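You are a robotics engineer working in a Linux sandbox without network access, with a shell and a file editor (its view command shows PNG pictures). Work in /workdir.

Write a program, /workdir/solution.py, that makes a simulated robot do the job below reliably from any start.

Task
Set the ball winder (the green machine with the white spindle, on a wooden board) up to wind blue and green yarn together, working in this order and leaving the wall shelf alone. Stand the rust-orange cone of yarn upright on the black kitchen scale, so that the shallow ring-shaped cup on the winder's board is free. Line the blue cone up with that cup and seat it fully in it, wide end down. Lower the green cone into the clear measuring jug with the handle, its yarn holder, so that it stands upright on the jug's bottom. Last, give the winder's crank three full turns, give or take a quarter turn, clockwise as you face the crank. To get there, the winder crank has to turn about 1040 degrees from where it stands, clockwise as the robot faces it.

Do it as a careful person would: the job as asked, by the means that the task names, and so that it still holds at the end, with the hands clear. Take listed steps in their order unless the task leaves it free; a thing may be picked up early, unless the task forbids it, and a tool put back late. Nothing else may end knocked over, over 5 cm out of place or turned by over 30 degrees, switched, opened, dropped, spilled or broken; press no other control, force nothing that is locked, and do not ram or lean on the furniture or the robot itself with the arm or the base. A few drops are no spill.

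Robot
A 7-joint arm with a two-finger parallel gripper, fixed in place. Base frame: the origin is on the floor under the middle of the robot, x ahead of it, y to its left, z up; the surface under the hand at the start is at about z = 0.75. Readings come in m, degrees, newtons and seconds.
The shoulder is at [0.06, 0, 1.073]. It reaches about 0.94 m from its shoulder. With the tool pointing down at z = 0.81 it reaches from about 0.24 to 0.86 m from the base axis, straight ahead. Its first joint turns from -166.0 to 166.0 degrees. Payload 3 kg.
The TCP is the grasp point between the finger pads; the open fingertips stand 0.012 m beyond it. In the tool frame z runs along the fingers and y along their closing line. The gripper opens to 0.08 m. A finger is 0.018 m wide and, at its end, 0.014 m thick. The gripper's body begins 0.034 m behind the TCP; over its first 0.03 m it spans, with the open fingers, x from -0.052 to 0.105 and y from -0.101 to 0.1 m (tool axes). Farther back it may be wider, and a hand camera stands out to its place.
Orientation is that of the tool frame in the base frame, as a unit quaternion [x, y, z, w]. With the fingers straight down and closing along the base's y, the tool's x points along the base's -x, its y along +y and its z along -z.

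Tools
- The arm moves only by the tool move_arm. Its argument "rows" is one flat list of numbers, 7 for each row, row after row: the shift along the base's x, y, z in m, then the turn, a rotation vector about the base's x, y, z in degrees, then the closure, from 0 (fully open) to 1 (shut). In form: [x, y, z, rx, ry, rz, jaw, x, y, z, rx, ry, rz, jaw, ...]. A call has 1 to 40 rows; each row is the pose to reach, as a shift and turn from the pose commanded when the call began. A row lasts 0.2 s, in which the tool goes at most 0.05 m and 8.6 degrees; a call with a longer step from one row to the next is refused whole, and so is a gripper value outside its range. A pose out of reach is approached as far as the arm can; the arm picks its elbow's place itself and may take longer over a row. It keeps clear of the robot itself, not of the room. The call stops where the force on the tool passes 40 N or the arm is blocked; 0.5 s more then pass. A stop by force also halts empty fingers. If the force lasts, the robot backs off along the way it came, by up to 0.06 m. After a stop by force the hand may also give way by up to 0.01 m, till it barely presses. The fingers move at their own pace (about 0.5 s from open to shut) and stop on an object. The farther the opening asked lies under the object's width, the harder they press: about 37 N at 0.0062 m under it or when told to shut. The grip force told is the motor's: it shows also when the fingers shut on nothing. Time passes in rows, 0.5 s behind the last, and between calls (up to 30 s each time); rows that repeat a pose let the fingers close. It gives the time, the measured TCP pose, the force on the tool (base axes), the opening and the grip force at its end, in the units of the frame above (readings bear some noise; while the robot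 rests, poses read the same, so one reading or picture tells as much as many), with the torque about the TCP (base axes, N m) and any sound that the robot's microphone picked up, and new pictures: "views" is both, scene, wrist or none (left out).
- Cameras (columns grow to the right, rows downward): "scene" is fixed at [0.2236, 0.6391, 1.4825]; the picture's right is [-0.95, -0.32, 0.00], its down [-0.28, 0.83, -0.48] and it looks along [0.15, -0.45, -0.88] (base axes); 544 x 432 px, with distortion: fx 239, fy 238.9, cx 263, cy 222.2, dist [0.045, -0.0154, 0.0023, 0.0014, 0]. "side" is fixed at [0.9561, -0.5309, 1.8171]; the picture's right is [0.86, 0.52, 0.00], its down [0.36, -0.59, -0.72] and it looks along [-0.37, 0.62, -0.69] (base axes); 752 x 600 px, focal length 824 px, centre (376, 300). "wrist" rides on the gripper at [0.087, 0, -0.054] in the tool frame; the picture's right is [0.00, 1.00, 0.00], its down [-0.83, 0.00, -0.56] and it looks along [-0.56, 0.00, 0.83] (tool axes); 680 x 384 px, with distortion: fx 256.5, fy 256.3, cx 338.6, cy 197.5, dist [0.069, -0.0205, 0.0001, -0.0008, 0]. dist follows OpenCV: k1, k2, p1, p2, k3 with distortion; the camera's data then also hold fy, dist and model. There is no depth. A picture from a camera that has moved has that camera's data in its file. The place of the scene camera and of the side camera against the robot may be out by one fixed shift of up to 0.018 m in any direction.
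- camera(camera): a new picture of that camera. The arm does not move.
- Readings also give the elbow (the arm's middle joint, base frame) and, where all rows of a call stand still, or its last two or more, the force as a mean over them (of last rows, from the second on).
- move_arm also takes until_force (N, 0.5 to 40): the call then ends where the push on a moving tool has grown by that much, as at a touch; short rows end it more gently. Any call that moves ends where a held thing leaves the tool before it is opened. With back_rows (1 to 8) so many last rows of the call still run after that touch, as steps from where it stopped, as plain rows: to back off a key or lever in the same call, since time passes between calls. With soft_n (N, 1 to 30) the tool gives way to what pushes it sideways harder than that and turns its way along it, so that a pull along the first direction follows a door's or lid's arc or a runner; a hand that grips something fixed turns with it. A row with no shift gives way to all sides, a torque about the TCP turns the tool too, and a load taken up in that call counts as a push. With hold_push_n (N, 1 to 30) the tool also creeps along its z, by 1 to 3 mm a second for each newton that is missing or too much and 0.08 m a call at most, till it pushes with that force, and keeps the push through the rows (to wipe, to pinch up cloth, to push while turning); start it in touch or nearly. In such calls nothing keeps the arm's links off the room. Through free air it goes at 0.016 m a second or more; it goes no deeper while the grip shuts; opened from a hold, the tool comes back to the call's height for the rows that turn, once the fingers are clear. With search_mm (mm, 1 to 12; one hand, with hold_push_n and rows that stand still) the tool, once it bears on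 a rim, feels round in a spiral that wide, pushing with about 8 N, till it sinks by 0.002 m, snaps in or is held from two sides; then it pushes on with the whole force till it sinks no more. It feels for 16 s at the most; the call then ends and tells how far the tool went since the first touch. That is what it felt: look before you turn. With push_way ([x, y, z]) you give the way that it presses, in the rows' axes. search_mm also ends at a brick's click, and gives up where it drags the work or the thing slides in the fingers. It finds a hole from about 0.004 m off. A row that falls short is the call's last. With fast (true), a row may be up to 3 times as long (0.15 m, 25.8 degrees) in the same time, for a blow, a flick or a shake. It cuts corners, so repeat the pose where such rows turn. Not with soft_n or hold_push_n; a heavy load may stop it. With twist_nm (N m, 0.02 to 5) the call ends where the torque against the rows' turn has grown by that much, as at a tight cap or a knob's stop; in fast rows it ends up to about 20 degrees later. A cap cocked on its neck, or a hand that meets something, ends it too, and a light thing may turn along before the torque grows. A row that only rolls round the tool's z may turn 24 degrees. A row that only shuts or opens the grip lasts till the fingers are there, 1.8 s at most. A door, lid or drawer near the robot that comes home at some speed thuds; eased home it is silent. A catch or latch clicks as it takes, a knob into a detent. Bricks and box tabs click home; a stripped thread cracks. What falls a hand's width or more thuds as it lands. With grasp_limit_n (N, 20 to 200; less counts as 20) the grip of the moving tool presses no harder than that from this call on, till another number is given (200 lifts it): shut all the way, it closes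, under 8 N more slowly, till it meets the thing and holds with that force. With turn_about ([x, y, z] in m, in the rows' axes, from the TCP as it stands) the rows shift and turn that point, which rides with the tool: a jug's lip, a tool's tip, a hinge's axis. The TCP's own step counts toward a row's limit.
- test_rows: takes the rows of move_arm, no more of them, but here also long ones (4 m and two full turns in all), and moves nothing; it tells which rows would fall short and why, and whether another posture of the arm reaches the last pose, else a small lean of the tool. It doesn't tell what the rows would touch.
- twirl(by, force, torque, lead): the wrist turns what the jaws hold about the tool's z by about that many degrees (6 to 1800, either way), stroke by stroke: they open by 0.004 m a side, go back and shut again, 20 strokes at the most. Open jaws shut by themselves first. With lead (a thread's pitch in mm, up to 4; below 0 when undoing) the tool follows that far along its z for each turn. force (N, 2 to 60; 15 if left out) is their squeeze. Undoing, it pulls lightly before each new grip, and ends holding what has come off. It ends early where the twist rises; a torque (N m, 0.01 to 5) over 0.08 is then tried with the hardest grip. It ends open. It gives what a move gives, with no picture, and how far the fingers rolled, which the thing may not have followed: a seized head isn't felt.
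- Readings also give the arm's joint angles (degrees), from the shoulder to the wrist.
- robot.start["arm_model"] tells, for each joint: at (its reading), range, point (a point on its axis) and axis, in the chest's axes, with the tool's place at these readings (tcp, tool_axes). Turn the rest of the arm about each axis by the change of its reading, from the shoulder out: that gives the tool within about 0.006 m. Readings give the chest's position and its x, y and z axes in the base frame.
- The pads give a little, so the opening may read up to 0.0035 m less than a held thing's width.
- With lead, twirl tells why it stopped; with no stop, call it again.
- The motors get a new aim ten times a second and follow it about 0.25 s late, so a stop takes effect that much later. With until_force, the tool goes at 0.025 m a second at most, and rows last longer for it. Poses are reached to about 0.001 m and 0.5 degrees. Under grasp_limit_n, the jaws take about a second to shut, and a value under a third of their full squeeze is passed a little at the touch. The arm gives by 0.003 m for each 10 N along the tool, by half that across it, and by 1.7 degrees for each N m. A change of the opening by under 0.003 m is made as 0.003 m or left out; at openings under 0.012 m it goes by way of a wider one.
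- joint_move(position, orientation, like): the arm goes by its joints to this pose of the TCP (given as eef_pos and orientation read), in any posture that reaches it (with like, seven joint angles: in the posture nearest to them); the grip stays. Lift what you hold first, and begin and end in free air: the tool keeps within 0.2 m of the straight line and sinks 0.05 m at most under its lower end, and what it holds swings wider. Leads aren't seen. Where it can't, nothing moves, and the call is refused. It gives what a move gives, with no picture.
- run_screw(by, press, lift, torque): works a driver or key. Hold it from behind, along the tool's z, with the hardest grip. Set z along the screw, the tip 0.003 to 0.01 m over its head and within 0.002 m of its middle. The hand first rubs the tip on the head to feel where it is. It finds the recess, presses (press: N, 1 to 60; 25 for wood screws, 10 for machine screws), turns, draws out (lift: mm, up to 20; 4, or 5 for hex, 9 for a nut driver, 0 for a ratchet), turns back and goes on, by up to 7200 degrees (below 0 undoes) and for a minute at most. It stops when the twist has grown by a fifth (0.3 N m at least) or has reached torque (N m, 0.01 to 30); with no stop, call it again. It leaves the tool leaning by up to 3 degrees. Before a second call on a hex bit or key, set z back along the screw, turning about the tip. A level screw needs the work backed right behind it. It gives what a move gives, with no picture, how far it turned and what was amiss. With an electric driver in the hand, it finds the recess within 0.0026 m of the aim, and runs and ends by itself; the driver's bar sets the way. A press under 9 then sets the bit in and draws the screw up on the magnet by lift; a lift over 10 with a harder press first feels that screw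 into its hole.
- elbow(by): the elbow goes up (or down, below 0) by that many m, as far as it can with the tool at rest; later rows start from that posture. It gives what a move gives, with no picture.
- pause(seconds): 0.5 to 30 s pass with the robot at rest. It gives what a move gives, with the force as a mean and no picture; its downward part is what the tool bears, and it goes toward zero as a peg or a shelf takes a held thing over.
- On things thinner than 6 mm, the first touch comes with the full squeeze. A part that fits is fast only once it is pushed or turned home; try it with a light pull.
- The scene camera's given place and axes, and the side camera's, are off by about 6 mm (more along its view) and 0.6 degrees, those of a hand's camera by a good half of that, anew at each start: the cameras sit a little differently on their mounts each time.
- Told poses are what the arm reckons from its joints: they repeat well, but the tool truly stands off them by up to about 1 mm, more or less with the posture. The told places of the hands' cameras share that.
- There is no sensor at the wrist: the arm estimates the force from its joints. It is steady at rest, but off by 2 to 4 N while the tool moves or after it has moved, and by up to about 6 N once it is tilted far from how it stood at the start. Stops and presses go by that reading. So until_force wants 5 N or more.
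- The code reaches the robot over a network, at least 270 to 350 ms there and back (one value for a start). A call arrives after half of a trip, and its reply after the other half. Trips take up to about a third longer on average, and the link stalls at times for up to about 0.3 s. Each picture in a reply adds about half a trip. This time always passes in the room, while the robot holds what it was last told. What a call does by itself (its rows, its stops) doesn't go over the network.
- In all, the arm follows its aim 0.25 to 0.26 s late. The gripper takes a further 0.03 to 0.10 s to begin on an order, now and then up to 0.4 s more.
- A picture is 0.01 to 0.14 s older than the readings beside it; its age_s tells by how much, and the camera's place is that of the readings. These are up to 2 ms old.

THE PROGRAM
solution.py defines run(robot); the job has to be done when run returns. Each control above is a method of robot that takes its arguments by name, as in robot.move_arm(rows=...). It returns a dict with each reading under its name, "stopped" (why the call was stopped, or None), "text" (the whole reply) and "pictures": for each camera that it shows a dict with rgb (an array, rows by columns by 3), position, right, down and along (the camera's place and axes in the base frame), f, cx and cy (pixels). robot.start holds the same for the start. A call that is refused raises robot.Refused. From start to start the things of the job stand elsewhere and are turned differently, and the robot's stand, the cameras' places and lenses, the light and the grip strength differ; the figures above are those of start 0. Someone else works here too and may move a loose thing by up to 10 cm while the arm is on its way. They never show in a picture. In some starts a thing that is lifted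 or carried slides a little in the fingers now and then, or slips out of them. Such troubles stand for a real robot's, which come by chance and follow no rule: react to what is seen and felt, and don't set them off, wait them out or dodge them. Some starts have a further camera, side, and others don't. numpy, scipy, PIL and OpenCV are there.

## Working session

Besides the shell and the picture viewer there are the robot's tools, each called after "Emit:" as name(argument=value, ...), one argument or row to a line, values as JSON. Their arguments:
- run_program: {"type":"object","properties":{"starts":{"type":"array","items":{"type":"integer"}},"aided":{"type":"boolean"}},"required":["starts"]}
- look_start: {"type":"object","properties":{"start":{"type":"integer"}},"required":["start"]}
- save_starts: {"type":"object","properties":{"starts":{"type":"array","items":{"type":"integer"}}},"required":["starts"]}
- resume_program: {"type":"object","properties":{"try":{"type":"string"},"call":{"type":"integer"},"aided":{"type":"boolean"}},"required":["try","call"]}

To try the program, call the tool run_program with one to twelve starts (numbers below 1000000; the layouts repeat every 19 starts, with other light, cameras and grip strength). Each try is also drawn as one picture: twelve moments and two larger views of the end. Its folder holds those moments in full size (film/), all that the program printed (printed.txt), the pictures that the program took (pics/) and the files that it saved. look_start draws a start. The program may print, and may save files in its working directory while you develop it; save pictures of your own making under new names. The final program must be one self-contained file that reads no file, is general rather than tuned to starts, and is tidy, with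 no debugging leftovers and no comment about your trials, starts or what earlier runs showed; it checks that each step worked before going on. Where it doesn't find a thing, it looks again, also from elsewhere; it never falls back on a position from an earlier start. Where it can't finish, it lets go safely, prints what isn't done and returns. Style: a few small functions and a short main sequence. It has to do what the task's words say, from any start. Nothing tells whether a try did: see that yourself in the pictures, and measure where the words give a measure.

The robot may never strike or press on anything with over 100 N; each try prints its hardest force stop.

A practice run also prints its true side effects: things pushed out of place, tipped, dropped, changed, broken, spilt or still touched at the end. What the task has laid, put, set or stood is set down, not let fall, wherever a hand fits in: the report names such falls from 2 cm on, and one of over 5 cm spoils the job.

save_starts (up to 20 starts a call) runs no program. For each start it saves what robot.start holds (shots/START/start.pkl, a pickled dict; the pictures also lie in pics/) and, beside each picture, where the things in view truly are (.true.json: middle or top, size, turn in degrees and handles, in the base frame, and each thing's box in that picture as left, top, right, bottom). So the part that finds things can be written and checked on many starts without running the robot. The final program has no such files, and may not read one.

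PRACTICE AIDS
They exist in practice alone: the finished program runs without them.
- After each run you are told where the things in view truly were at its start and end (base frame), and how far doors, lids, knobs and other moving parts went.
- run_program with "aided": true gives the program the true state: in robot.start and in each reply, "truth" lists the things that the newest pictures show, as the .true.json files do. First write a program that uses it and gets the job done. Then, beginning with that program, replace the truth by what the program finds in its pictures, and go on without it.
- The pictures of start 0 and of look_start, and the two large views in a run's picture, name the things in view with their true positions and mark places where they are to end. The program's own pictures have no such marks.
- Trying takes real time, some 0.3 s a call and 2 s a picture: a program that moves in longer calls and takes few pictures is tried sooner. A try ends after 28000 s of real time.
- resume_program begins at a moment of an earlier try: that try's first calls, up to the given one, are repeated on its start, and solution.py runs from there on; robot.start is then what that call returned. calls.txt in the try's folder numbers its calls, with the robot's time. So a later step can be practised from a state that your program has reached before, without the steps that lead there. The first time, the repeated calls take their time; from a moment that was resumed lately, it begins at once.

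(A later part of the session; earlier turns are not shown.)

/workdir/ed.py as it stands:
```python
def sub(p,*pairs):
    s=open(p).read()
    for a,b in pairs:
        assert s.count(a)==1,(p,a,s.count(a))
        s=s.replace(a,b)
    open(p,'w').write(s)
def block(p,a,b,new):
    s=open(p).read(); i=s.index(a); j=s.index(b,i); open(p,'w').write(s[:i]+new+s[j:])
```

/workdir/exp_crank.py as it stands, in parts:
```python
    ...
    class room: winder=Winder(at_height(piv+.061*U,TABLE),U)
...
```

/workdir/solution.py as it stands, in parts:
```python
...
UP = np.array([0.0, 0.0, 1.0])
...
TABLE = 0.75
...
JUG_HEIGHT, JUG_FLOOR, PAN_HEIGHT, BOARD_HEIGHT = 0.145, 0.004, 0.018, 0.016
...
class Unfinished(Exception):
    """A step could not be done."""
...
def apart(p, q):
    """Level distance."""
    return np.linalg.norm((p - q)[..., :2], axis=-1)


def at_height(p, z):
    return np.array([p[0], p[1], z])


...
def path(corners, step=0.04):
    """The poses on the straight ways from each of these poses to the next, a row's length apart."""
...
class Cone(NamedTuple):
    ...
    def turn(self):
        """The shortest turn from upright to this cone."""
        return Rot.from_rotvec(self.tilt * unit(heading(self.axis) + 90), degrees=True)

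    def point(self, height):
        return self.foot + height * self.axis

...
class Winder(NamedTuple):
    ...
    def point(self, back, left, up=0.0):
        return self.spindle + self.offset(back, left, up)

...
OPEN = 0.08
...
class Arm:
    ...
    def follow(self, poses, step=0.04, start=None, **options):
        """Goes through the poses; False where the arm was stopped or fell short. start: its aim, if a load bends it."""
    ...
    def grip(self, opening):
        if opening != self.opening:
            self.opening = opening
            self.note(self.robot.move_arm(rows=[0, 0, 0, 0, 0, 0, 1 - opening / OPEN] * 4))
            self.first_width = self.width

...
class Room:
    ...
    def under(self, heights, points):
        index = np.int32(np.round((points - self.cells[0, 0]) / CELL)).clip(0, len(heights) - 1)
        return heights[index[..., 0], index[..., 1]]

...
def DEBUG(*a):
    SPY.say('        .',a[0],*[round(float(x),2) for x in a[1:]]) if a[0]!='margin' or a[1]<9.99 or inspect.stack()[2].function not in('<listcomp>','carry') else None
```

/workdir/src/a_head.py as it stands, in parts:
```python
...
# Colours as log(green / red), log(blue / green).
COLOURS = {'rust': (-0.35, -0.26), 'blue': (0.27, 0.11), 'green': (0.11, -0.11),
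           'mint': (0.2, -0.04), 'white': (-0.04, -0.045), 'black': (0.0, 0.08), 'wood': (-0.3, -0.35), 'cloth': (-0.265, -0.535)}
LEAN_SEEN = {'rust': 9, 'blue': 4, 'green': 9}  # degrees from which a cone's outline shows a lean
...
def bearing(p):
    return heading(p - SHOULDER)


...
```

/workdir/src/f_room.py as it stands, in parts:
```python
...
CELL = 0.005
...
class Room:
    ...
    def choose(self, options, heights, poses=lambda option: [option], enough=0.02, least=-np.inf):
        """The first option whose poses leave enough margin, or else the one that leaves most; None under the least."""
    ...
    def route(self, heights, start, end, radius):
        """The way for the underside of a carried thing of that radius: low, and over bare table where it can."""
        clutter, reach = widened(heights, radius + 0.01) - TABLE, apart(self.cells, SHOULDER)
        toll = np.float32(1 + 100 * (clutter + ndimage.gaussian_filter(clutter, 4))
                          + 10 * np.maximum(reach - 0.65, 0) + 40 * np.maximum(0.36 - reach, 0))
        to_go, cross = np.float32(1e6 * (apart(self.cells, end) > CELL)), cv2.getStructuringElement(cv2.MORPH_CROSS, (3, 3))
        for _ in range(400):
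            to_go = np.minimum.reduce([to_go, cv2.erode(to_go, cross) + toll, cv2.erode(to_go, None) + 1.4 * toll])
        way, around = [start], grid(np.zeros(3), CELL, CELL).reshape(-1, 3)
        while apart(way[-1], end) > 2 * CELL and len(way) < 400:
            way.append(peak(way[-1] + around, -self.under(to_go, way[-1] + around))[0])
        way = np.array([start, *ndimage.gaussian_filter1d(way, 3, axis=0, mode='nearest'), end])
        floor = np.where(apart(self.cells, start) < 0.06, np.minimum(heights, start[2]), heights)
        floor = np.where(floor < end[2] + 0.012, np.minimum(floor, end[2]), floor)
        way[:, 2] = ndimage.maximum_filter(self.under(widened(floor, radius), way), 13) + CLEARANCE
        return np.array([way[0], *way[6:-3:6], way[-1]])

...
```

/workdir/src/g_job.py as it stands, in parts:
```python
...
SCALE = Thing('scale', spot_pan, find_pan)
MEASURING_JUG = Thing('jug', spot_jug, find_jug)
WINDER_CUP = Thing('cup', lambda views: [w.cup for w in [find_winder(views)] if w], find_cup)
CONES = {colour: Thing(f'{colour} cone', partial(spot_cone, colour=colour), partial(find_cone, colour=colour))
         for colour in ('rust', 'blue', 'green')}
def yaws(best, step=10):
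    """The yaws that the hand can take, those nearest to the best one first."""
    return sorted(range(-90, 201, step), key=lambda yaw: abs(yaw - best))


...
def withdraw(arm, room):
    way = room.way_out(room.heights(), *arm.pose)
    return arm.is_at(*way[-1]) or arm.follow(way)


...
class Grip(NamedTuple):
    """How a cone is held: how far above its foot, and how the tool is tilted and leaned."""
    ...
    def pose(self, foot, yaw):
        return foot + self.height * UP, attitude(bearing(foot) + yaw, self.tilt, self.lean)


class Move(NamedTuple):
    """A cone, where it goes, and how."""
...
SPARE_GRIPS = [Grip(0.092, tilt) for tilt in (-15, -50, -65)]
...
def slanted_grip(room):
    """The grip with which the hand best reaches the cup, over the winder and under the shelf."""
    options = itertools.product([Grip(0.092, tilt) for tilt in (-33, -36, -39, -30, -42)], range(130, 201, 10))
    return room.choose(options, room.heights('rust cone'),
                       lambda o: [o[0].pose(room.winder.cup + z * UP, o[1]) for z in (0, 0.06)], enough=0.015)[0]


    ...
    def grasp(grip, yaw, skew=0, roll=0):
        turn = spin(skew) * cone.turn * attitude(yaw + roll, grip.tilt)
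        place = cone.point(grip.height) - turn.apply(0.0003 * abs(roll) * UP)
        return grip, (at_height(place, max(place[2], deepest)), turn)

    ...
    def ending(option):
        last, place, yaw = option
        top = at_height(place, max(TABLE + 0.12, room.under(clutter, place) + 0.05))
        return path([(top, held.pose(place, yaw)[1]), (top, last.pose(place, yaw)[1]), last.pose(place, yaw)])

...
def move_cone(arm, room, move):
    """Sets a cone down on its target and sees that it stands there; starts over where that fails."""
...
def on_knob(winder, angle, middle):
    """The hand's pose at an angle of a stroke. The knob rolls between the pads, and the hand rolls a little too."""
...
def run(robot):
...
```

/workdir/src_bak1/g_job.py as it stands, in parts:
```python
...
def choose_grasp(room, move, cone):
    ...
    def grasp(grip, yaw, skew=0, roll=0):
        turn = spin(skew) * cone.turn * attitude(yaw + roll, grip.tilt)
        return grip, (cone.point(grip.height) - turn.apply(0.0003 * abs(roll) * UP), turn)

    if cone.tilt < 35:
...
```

```bash
cd /workdir; cat src/g_job.py src/z_log.py; cat ed.py rs.py
```

```text
# ---------------------------------------------------------------- looking for things

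class Thing(NamedTuple):
    """spot gives its likely places in views of the whole table, find its exact place near a guess."""
    name: str
    spot: Callable
    find: Callable


SCALE = Thing('scale', spot_pan, find_pan)
MEASURING_JUG = Thing('jug', spot_jug, find_jug)
WINDER_CUP = Thing('cup', lambda views: [w.cup for w in [find_winder(views)] if w], find_cup)
CONES = {colour: Thing(f'{colour} cone', partial(spot_cone, colour=colour), partial(find_cone, colour=colour))
         for colour in ('rust', 'blue', 'green')}


def yaws(best, step=10):
    """The yaws that the hand can take, those nearest to the best one first."""
    return sorted(range(-90, 201, step), key=lambda yaw: abs(yaw - best))


def place_of(found):
    return found.foot if isinstance(found, Cone) else found


def spotted(thing, views, find=None):
    """A thing's place in views of the whole table, or None."""
    found = ((find or thing.find)(views, guess) for guess in thing.spot(views))
    return next((place_of(f) for f in found if f is not None), None)


def sweep(arm, ways, radius, height, yaw, tilt):
    """Pictures from an arc round the robot."""
    poses = [(at_height(SHOULDER + radius * unit(way), height), attitude(way + yaw, tilt)) for way in ways]
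    return [arm.look() for pose in poses if arm.swing(*pose)]


def overview(arm, middle, again):
    """Pictures of the whole table; each further time from other places, and wider."""
    ends = np.clip(middle + (70 + 25 * again) * np.array([-1, 1]), -95 - 15 * again, 95 + 15 * again)
    return sweep(arm, np.linspace(*ends, 5 + again), 0.32 + 0.06 * again, TABLE + 0.4 - 0.03 * again, 0, -8)


def survey(arm):
    """Finds all things of the job and maps the table."""
    middle, views = bearing(arm.position), []
    for again in range(3):
        views += overview(arm, middle, again)
        arm.camera.balance(views)
        winder, pan = find_winder(views), spotted(SCALE, views)
        ends = [middle + 30 if pan is None else bearing(pan), bearing(winder.spindle) if winder else middle - 30]
        views += sweep(arm, np.linspace(*ends, 3), 0.55, TABLE + 0.32 - 0.015 * again, 180, -45)
        arm.camera.calibrate(views)
        winder = find_winder(views)
        places = {thing.name: spotted(thing, views) for thing in (SCALE, MEASURING_JUG)}
        for colour in ('blue', 'green'):
            places[f'{colour} cone'] = spotted(CONES[colour], views, partial(find_standing, colour=colour, reach=0.03))
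        missing = [name for name, place in {'winder': winder, **places}.items() if place is None]
        if not missing:
            return Room(arm.chain, views, winder, {**places, 'cup': winder.cup, 'rust cone': winder.cup})
    raise Unfinished('not found: ' + ', '.join(missing))


def withdraw(arm, room):
    way = room.way_out(room.heights(), *arm.pose)
    return arm.is_at(*way[-1]) or arm.follow(way)


def move_to(arm, room, pose):
    """Takes the empty hand up and straight to a like pose where that way is free, else round by the robot."""
    heights = room.heights()
    way_in = room.way_out(heights, *pose)[::-1] + [pose]
    direct = [room.way_out(heights, *arm.pose)[0], *way_in[-2:]]
    alike = (pose[1] * arm.turn.inv()).magnitude() < 0.8 and abs(arm.joints[2]) < 0.7
    if alike and all(room.margin(heights, p) > 0.012 for p in path(direct)[1:]) and arm.follow(direct):
        return True
    upright = way_in[0][0], attitude(heading(pose[1].apply([0, 1, 0])) - 90, 0)
    return withdraw(arm, room) and (arm.swing(*way_in[0]) or arm.swing(*upright)) and arm.follow(way_in[1:])


def look_down(arm, room, place):
    """A picture from above a place."""
    turns = [attitude(bearing(place) + yaw, tilt) for yaw in yaws(twist(*arm.pose), 45) for tilt in (-34, -22)]
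    poses = [(at_height(place - turn.apply(CAMERA + 0.3 * GAZE), z), turn)
             for turn in turns for z in (LOW + 0.07, LOW + 0.04, LOW + 0.01)]
    move_to(arm, room, room.choose(poses, room.heights(), enough=0.015))
    arm.grip(OPEN)
    return arm.look()


def seek(arm, room, thing):
    """Looks for a thing from up to three sides: where it was last seen, then wherever it may be."""
    guesses, sweeps = [room.places[thing.name]], 0
    for _ in range(8):
        if not guesses:
            withdraw(arm, room)
            guesses, sweeps = list(thing.spot(overview(arm, bearing(room.places[thing.name]), sweeps % 2))), sweeps + 1
            continue
        guess, views = guesses.pop(0), []
        for aside in (0, 0.12 * unit(bearing(guess) + 120), 0.12 * unit(bearing(guess) - 120)):
            views.append(look_down(arm, room, guess + aside))
            found = thing.find(views, guess)
            if found is not None and apart(place_of(found), guess) < 0.08:
                room.places[thing.name] = place_of(found)
                return found
            if found is not None:
                guesses.insert(0, place_of(found))
                break
    raise Unfinished(f'the {thing.name} is not to be seen')


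# ---------------------------------------------------------------- moving a cone

class Grip(NamedTuple):
    """How a cone is held: how far above its foot, and how the tool is tilted and leaned."""
    height: float
    tilt: float
    lean: float = 0

    def pose(self, foot, yaw):
        return foot + self.height * UP, attitude(bearing(foot) + yaw, self.tilt, self.lean)


class Move(NamedTuple):
    """A cone, where it goes, and how."""
    colour: str
    target: Thing
    tolerance: float  # how far from the target's middle it may stand
    grip: Grip
    yaw: float = 180
    opening: float = OPEN  # as far as the fingers may open there
    deepest: float = TABLE  # as low as the hand may go there

    @property
    def cone(self):
        return CONES[self.colour]

    def is_there(self, room, cone):
        return apart(cone.foot, room.places[self.target.name]) < self.tolerance


# For a cone that stands where its own grip can't get at it.
SPARE_GRIPS = [Grip(0.092, tilt) for tilt in (-15, -50, -65)]
# For a cone that lies: first the grips with which it can be stood up again.
LYING_GRIPS = ([Grip(0.092, tilt) for tilt in (-70, -80, 55, 65, -55, -90)],
               [Grip(height, tilt) for height in (0.085, 0.06) for tilt in (65, 80, 100, 120, 135, -80, -100, -120)])


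def slanted_grip(room):
    """The grip with which the hand best reaches the cup, over the winder and under the shelf."""
    options = itertools.product([Grip(0.092, tilt) for tilt in (-33, -36, -39, -30, -42)], range(130, 201, 10))
    return room.choose(options, room.heights('rust cone'),
                       lambda o: [o[0].pose(room.winder.cup + z * UP, o[1]) for z in (0, 0.06)], enough=0.015)[0]


def approach(place, turn):
    """The poses by which the open fingers come down on both sides of a place."""
    closing = turn.apply([0, 1, 0])
    above = place + 0.06 * (UP - closing * closing[2])
    return [(at_height(above, max(above[2], LOW - 0.04)), turn), (above, turn), (place, turn)]


def choose_grasp(room, move, cone):
    """A grip and the hand's pose for it. A lying cone may be taken askew, from one side and by the fingertips."""
    def grasp(grip, yaw, skew=0, roll=0):
        turn = spin(skew) * cone.turn * attitude(yaw + roll, grip.tilt)
        place = cone.point(grip.height) - turn.apply(0.0003 * abs(roll) * UP)
        return grip, (at_height(place, max(place[2], deepest)), turn)

    def best(options, enough, least):
        return room.choose(options, heights, lambda option: approach(*option[1])[::-1], enough, least)

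    heights, deepest = room.heights(move.cone.name), TABLE
    if move.is_there(room, cone):
        heights, deepest = room.heights(move.cone.name, move.target.name), move.deepest
    if cone.lies:
        return best([grasp(grip, heading(cone.axis) + 180 * (grip.tilt < 0), skew, roll) for grips in LYING_GRIPS
                     for skew in (0, 12, -12, 25, -25) for roll in (0, 10, -10, 20, -20, 30, -30) for grip in grips],
                    0.006, -0.012) or (None, None)
    usual, *others = ([grasp(grip, bearing(cone.foot) + yaw) for yaw in yaws(move.yaw)] for grip in [move.grip, *SPARE_GRIPS])
    return best(usual, 0.02, -0.004) or best(sum(others, usual), 0.01, -0.012) or (None, None)


def pick(arm, room, move, cone):
    """Closes the hand on a cone, looking on the way down that it is still there. The grip, or None."""
    def still_there():
        return cone.tilt > 0 or find_standing([arm.look()], cone.foot, move.colour, 0.009)

    grip, pose = choose_grasp(room, move, cone)
    if grip and move_to(arm, room, approach(*pose)[0]):
        arm.grip(move.opening if move.is_there(room, cone) else OPEN)
        if still_there():
            arm.follow(approach(*pose)[1:], until_force=8)
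            if arm.is_at(*pose) and still_there():
                arm.grip(0)
    return grip if arm.holding else None


def carry(arm, room, heights, grip, place, yaw, radius=0.045):
    """Carries the held cone low over the table to above a place, and brings the hand to that yaw there."""
    way = room.route(heights, arm.position - grip.height * UP, place, radius) + arm.slid * UP
    options = [[[grip.pose(foot + lift * UP, middle + change) for change in range(-45, 46, 15)] for lift in np.arange(6) * 0.02]
               for foot, middle in zip(way, np.linspace(twist(*arm.pose), yaw, len(way)))]
    poses = room.thread(heights, options)
    return bool(poses) and arm.follow(poses + [(poses[-1][0], grip.pose(place, yaw)[1])], step=0.045)


def set_down(arm, move, place):
    """Lowers the held cone till it touches or the hand may go no deeper; lets go if it is then on the place's level."""
    goal = place + move.grip.height * UP
    arm.follow([(at_height(goal, z), arm.turn) for z in (arm.position[2], max(goal[2] - 0.025, move.deepest))], until_force=6)
    if not (arm.holding and -0.02 < arm.position[2] - goal[2] < arm.slid + 0.013):
        return False
    arm.release(move.opening)
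    return True


def deliver(arm, room, move):
    """Brings the held cone to its target, which is looked at once more before the cone goes down."""
    grip, name = move.grip, move.target.name
    for _ in range(3):
        place = room.places[name]
        yaw = room.choose(yaws(move.yaw), room.heights(move.cone.name, name),
                          lambda yaw: [grip.pose(place + z * UP, yaw) for z in (0, 0.04)])
        if arm.holding and carry(arm, room, room.heights(move.cone.name), grip, place, yaw):
            view = arm.look()
            view.hide(Cone(arm.position - grip.height * UP).rims())
            seen = move.target.find([view], place)
            if seen is None:
                return False
            room.places[name] = seen
            if apart(seen, place) < 0.03 and set_down(arm, move, seen):
                return True
    return False


def let_go(arm):
    """Lowers what the hand holds till it rests, opens and rises."""
    if arm.holding:
        arm.go(at_height(arm.position, TABLE + 0.02), until_force=6)
        arm.release(OPEN)


def put_aside(arm, room, move, grip, lying):
    """Takes the held cone to the bare table and stands it there, or lays it down where the arm can't do that."""
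    def ending(option):
        last, place, yaw = option
        top = at_height(place, max(TABLE + 0.12, room.under(clutter, place) + 0.05))
        return path([(top, held.pose(place, yaw)[1]), (top, last.pose(place, yaw)[1]), last.pose(place, yaw)])

    _, lean, pitch = arm.turn.as_euler('ZXY', degrees=True)
    held, radius = (Grip(0.04, 180 - pitch, lean), 0.1) if lying else (grip, 0.045)
    heights, side = room.heights(move.cone.name), np.sign(grip.tilt)
    clutter, places = widened(heights, radius), room.bare_places(heights, arm.position)
    stand = itertools.product([grip, Grip(grip.height, grip.tilt - 15 * side)], places, yaws(twist(*arm.pose), 30))
    lay = [(Grip(0.04, grip.tilt - 96 * side), place, yaw) for yaw in yaws(90 - 90 * side, 30) for place in places]
    option = room.choose(stand, heights, lambda o: ending(o)[::-1], 0.01, least=0.003) or room.choose(lay, heights, ending, 0.01)
    if carry(arm, room, heights, held, *option[1:], radius):
        arm.follow(ending(option)[:-1])
    let_go(arm)


def move_cone(arm, room, move):
    """Sets a cone down on its target and sees that it stands there; starts over where that fails."""
    placed = False
    for _ in range(14):
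        target, cone = seek(arm, room, move.target), seek(arm, room, move.cone)
        if placed and cone.tilt == 0 and move.is_there(room, cone) and abs(cone.foot[2] - target[2]) < 0.006:
            return
        grip = pick(arm, room, move, cone)
        placed = grip == move.grip and deliver(arm, room, move)
        if arm.holding:
            put_aside(arm, room, move, grip, cone.lies)
        if grip:
            room.places[move.cone.name] = room.places[move.target.name] if placed else at_height(arm.position, TABLE)
    raise Unfinished(f'the {move.cone.name} would not stand in its place')


# ---------------------------------------------------------------- the crank

CRANK_TURN, STROKE = 1060, 45


def see_crank(arm, room):
    """The crank's angle, as seen from both sides of it."""
    views = []
    for back, left in ((-0.12, 0.08), (-0.12, -0.08), (-0.07, 0), (-0.17, 0)):
        views.append(look_down(arm, room, room.winder.point(back, left)))
        spindle, _ = locate(views, room.winder.spindle, SPINDLE, 0.004)
        winder = Winder(spindle, unit(heading(room.places['cup'] - spindle)))
        angle = find_knob(views, winder) if len(views) > 1 else None
        if angle is not None:
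            room.winder = winder
            return angle
    raise Unfinished('the crank is not to be seen')


def on_knob(winder, angle, middle):
    """The hand's pose at an angle of a stroke. The knob rolls between the pads, and the hand rolls a little too."""
    rock = 8 * (angle - middle) / STROKE
    lean = np.radians(13 + rock)
    roll = -KNOB_RADIUS * np.radians(angle - middle - rock) * np.clip(2 * np.sin(np.radians(middle)), -1, 1)
    place = winder.knob(angle) - 0.007 * winder.along + (0.003 + roll) * winder.offset(0, -np.sin(lean), np.cos(lean))
    return at_height(place, max(place[2], TABLE + 0.027)), attitude(heading(winder.along), 20, 13 + rock)


def wind(arm, room, angle, goal):
    """Turns the crank in short strokes with a fresh grip for each; returns the angle that it surely reached."""
    ends = np.linspace(angle, goal, int(np.ceil((goal - angle) / STROKE)) + 1)
    place, turn = on_knob(room.winder, angle, ends[:2].mean())
    arm.grip(0.03)
    if move_to(arm, room, (at_height(place, LOW), turn)) and arm.follow([(place, turn)], until_force=8):
        for first, last in zip(ends, ends[1:]):
            stroke = [on_knob(room.winder, a, (first + last) / 2) for a in np.linspace(first, last, 5)]
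            arm.opening = 0.0135
            if not arm.follow(stroke[:1] + stroke, until_force=25) or arm.width < 0.0145:
                break
            angle, arm.opening = last, 0.026
            if not arm.follow([stroke[-1], on_knob(room.winder, last, 1.5 * last - 0.5 * first)], start=stroke[-1], until_force=25):
                break
    arm.grip(0.03)
    return angle


def turn_crank(arm, room):
    """Winds on till the pictures confirm the whole turn."""
    angle = see_crank(arm, room)
    goal = angle + CRANK_TURN
    for _ in range(8):
        reached = wind(arm, room, angle, goal)
        angle = reached + (see_crank(arm, room) - reached + 180) % 360 - 180
        if angle > goal - 25:
            return
    raise Unfinished(f'the crank is {goal - angle:.0f} degrees short')


# ---------------------------------------------------------------- the job

STEPS = {
    'rust cone onto the scale': lambda arm, room: move_cone(arm, room, Move('rust', SCALE, 0.04, slanted_grip(room))),
    'blue cone into the cup': lambda arm, room: move_cone(arm, room, Move('blue', WINDER_CUP, 0.011, slanted_grip(room))),
    'green cone into the jug': lambda arm, room: move_cone(arm, room, Move('green', MEASURING_JUG, 0.014, Grip(0.101, 0), 0, 0.055, TABLE + JUG_HEIGHT - 0.032)),
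    'three turns of the crank': turn_crank,
}


def run(robot):
    arm, left = Arm(robot), list(STEPS)
    try:
        room = survey(arm)
        for name, step in STEPS.items():
            step(arm, room)
            left.remove(name)
            print('done:', name)
    except (Unfinished, robot.Refused) as trouble:
        let_go(arm)
        print(f'stopped, {trouble}; not done:', '; '.join(left))

# ---- practice logging
import pickle, time
class Spy:
    def __init__(s, robot):
        s.r=robot; s.start=robot.start; s.Refused=robot.Refused; s.pics=[]; s.last=robot.start; s.f=open('log.txt','w'); s.n=0; s.tag=''; s.S={}; s.truth(robot.start)
    def say(s,*a): print(*a,file=s.f,flush=True)
    def truth(s,r):
        for o in r.get('truth') or []:
            k=o['name']; p=np.array(o.get('centre',o.get('top',[0,0,0])))
            if k in('lock of wool','dye jug','winder spindle') or p[2]>1.2: continue
            if k=='cone of yarn':
                s.say('      cone',p,'tilt',o['tilt'],'yaw',o['yaw'],'rel',((p-np.array(s.last['eef_pos']))*1000).round()); continue
            if k=='winder crank': s.say('      crank',o['now']); continue
            if k in s.S and np.linalg.norm(s.S[k]-p)>0.002: s.say('      MOVED',k,s.S[k],'->',p)
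            s.S[k]=p
    def __getattr__(s,name):
        def call(**kw):
            s.n+=1
            try: r=getattr(s.r,name)(**kw)
            except s.Refused as e:
                s.say(s.n,name,'REFUSED',e); raise
            who=[f.function for f in inspect.stack()[1:8] if f.function not in('follow','go','call','run','real_run','look') and f.function[0] not in '_<'][:3]
            if name=='camera':
                s.pics.append(dict(n=s.n,who=who,pic=r['pictures'][kw['camera']],p=s.last['eef_pos'],q=s.last['orientation'],w=s.last['gripper_width'],truth=r.get('truth'),tag=s.tag))
                s.say(s.n,'PIC',len(s.pics)-1,*who); s.truth(r)
            else:
                s.last=r; p=np.array(r['eef_pos']); R=Rot.from_quat(r['orientation']); e=R.as_euler('ZXY',degrees=True)
                s.say(s.n,f"t{r['clock']:.0f}",name[:5],len(kw.get('rows',[]))//7,'/'.join(who),p.round(3).tolist(),f"r{apart(p,SHOULDER):.2f} tw{twist(p,R):.0f} ti{(360-e[2])%360-180:.0f}",'w',r['gripper_width'],'F',r['wrist_force'],'q',np.round(r['joint angles']).astype(int).tolist(),(r['stopped'] or '')[:80], ' '.join(l for l in r['text'].split('\n') if 'sound' in l or 'short' in l)[:150])
            return r
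        return call
    def save(s): pickle.dump(s.pics,open('log.pkl','wb'))
import inspect
real_run=run
def run(robot):
    global SPY
    SPY=Spy(robot); t=time.process_time()
    try: real_run(SPY)
    finally:
        SPY.save(); print('calls',SPY.n,'pics',len(SPY.pics),'clock',SPY.last['clock'],'cpu',round(time.process_time()-t))
def DEBUG(*a):
    SPY.say('        .',a[0],*[round(float(x),2) for x in a[1:]]) if a[0]!='margin' or a[1]<9.99 or inspect.stack()[2].function not in('<listcomp>','carry') else None
def sub(p,*pairs):
    s=open(p).read()
    for a,b in pairs:
        assert s.count(a)==1,(p,a,s.count(a))
        s=s.replace(a,b)
    open(p,'w').write(s)
def block(p,a,b,new):
    s=open(p).read(); i=s.index(a); j=s.index(b,i); open(p,'w').write(s[:i]+new+s[j:])
# summary of a run folder: trouble lines only
import sys,re,glob
for d in sorted(glob.glob(f'/workdir/runs/{sys.argv[1]}_*')):
    L=open(d+'/log.txt').read().split('\n'); out=[]; sc={}
    for l in L:
        m=re.match(r'\s+\. (\w+) (.*)',l)
        if m: sc.setdefault(m[1],[]).append(m[2].split()[0] if m[1] not in('jug','knob') else str(max(map(float,m[2].split()))) if m[1]=='jug' else m[2].split()[1])
        elif 'MOVED' in l or 'REFUSED' in l or re.search(r'tilt ([3-9]|\d\d)',l): out.append(re.sub(' +',' ',l).split('rel')[0][:110])
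        elif ('stopped' in l and 'set_down' not in l and 'let_go' not in l) or 'short' in l or 'out of reach' in l: out.append(re.sub(r' q \[.*?\]','',l).replace('stopped in row','STOP').replace('/move_cone','').replace('move_ ','').replace(', ',',').replace('the held thing left the tool; the commanded pose','LOST')[:135])
        elif 'set_down' in l and 'stopped' in l: m=re.search(r', ([.\d]+)\] r.* w ([.\d]+)',l); sc.setdefault('down',[]).append(m[1]+'/'+m[2])
    print('==',d.split('/')[-1],open(d+'/printed.txt').read().strip().split('\n')[-1],'| winds',sum('pick/wind' in l for l in L),'picks',sum('grip/pick' in l and 'w 0.05' in l for l in L))
    print('  ',' | '.join(k+' '+' '.join(v if k=='down' else sorted(v,key=float)[:2]) for k,v in sc.items() if k not in('stand','winder')))
    last=None
    for o in out:
        if o[:40]!=last: print('  ',o)
        last=o[:40]
```

```bash
cd /workdir; rm -rf src_bak2; cp -r src src_bak2; cat > /tmp/e1.py <<'EOF'
import sys; sys.path.insert(0,'/workdir')
from ed import *
G='/workdir/src/g_job.py'
sub(G,
('''    @property
    def cone(self):
        return CONES[self.colour]

    def is_there(self, room, cone):
        return apart(cone.foot, room.places[self.target.name]) < self.tolerance
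''','''    @property
    def cone(self):
        return CONES[self.colour]

    def is_done(self, cone, target):
        return cone.tilt == 0 and apart(cone.foot, target) < self.tolerance and abs(cone.foot[2] - target[2]) < 0.006
'''),
('''        place = cone.point(grip.height) - turn.apply(0.0003 * abs(roll) * UP)
        return grip, (at_height(place, max(place[2], deepest)), turn)
''','''        return grip, (cone.point(grip.height) - turn.apply(0.0003 * abs(roll) * UP), turn)
'''),
('''    heights, deepest = room.heights(move.cone.name), TABLE
    if move.is_there(room, cone):
        heights, deepest = room.heights(move.cone.name, move.target.name), move.deepest
''','''    heights = room.heights(move.cone.name)
'''),
('''        arm.grip(move.opening if move.is_there(room, cone) else OPEN)
''','''        arm.grip(OPEN)
'''),
('''    """Sets a cone down on its target and sees that it stands there; starts over where that fails."""
''','''    """Sets a cone down on its target and sees that it stands there; starts over where that fails.
    One that slipped into its place is set down anew, unless the hand has no room to open there."""
'''),
('''        if placed and cone.tilt == 0 and move.is_there(room, cone) and abs(cone.foot[2] - target[2]) < 0.006:
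''','''        if move.is_done(cone, target) and (placed or move.opening < OPEN):
'''),
('''    raise Unfinished(f'the {move.cone.name} would not stand in its place')
''','''    withdraw(arm, room)
    raise Unfinished(f'the {move.cone.name} would not stand in its place')
'''),
('''max(TABLE + 0.12, room.under(clutter, place) + 0.05))''','''max(TABLE + 0.12, room.under(clutter, place) + 0.05) + arm.slid)'''),
)
block(G,'STEPS = {','def run(robot)','''def rust_onto_scale(arm, room):
    move_cone(arm, room, Move('rust', SCALE, 0.04, slanted_grip(room)))


def blue_into_cup(arm, room):
    move_cone(arm, room, Move('blue', WINDER_CUP, 0.011, slanted_grip(room)))


def green_into_jug(arm, room):
    palm_over_rim = TABLE + JUG_HEIGHT - 0.032
    move_cone(arm, room, Move('green', MEASURING_JUG, 0.014, Grip(0.101, 0), yaw=0, opening=0.055, deepest=palm_over_rim))


STEPS = {'rust cone onto the scale': rust_onto_scale, 'blue cone into the cup': blue_into_cup,
         'green cone into the jug': green_into_jug, 'three turns of the crank': turn_crank}


''')
EOF
python3 /tmp/e1.py; cat > final.sh <<'EOF'
#!/bin/bash
# final.sh: solution.py without practice logging
cd /workdir; cat src/[a-y]_*.py | grep -v '^ *DEBUG(' > solution.py; python3 -c "import solution"; wc -l solution.py
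EOF
chmod +x final.sh; ./final.sh; python3 -m pyflakes solution.py; awk 'length>120{print FILENAME": "FNR": "length}' src/[a-y]_*.py; grep -n "DEBUG" solution.py
```

```text
1050 solution.py
src/a_head.py: 27: 130
src/f_room.py: 98: 124
src/g_job.py: 178: 126
src/g_job.py: 200: 128
src/g_job.py: 209: 126
src/g_job.py: 255: 129
src/g_job.py: 319: 132
src/g_job.py: 349: 122
python3.13: No module named pyflakes
```

```bash
cd /workdir; cat > /tmp/e2.py <<'EOF'
import sys; sys.path.insert(0,'/workdir')
from ed import *
sub('/workdir/src/a_head.py',
("""COLOURS = {'rust': (-0.35, -0.26), 'blue': (0.27, 0.11), 'green': (0.11, -0.11),
           'mint': (0.2, -0.04), 'white': (-0.04, -0.045), 'black': (0.0, 0.08), 'wood': (-0.3, -0.35), 'cloth': (-0.265, -0.535)}""",
"""COLOURS = {'rust': (-0.35, -0.26), 'blue': (0.27, 0.11), 'green': (0.11, -0.11), 'mint': (0.2, -0.04),
           'white': (-0.04, -0.045), 'black': (0.0, 0.08), 'wood': (-0.3, -0.35), 'cloth': (-0.265, -0.535)}"""))
sub('/workdir/src/f_room.py',
("""        to_go, cross = np.float32(1e6 * (apart(self.cells, end) > CELL)), cv2.getStructuringElement(cv2.MORPH_CROSS, (3, 3))
""","""        to_go = np.float32(1e6 * (apart(self.cells, end) > CELL))
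        cross = cv2.getStructuringElement(cv2.MORPH_CROSS, (3, 3))
"""))
sub('/workdir/src/g_job.py',
("""    usual, *others = ([grasp(grip, bearing(cone.foot) + yaw) for yaw in yaws(move.yaw)] for grip in [move.grip, *SPARE_GRIPS])
""","""    usual, *others = ([grasp(grip, bearing(cone.foot) + yaw) for yaw in yaws(move.yaw)]
                      for grip in [move.grip, *SPARE_GRIPS])
"""),
("""    options = [[[grip.pose(foot + lift * UP, middle + change) for change in range(-45, 46, 15)] for lift in np.arange(6) * 0.02]
""","""    options = [[[grip.pose(foot + lift * UP, middle + change) for change in range(-45, 46, 15)]
                for lift in np.arange(6) * 0.02]
"""),
("""    arm.follow([(at_height(goal, z), arm.turn) for z in (arm.position[2], max(goal[2] - 0.025, move.deepest))], until_force=6)
""","""    levels = arm.position[2], max(goal[2] - 0.025, move.deepest)
    arm.follow([(at_height(goal, z), arm.turn) for z in levels], until_force=6)
"""),
("""    option = room.choose(stand, heights, lambda o: ending(o)[::-1], 0.01, least=0.003) or room.choose(lay, heights, ending, 0.01)
""","""    option = (room.choose(stand, heights, lambda o: ending(o)[::-1], 0.01, least=0.003)
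              or room.choose(lay, heights, ending, 0.01))
"""),
("""            if not arm.follow([stroke[-1], on_knob(room.winder, last, 1.5 * last - 0.5 * first)], start=stroke[-1], until_force=25):
""","""            regrip = on_knob(room.winder, last, 1.5 * last - 0.5 * first)
            if not arm.follow([stroke[-1], regrip], start=stroke[-1], until_force=25):
"""),
("""    palm_over_rim = TABLE + JUG_HEIGHT - 0.032
    move_cone(arm, room, Move('green', MEASURING_JUG, 0.014, Grip(0.101, 0), yaw=0, opening=0.055, deepest=palm_over_rim))
""","""    deepest = TABLE + JUG_HEIGHT - 0.032  # the palm is then just over the rim
    move_cone(arm, room, Move('green', MEASURING_JUG, 0.014, Grip(0.101, 0), yaw=0, opening=0.055, deepest=deepest))
"""))
EOF
python3 /tmp/e2.py; ./final.sh; awk 'length>120{print FILENAME": "FNR": "length}' src/[a-y]_*.py
python3 - <<'EOF'
import ast,re,collections
s=open('/workdir/solution.py').read()
t=ast.parse(s)
names=set()
for n in ast.walk(t):
    if isinstance(n,(ast.FunctionDef,ast.ClassDef)): names.add(n.name)
    if isinstance(n,ast.Name) and isinstance(n.ctx,ast.Store): names.add(n.id)
    if isinstance(n,ast.Attribute) and isinstance(n.ctx,ast.Store): names.add(n.attr)
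    if isinstance(n,ast.alias): names.add(n.asname or n.name)
for n in sorted(names):
    if len(re.findall(r'\b'+n+r'\b',s))<2: print('unused',n)
# unused locals
for f in ast.walk(t):
    if isinstance(f,ast.FunctionDef):
        st={n.id for n in ast.walk(f) if isinstance(n,ast.Name) and isinstance(n.ctx,ast.Store)}|{a.arg for a in f.args.args}
        ld={n.id for n in ast.walk(f) if isinstance(n,ast.Name) and isinstance(n.ctx,ast.Load)}
        if st-ld-{'_','self'}: print(f.name,st-ld)
EOF
```

```text
1056 solution.py
unused run
```

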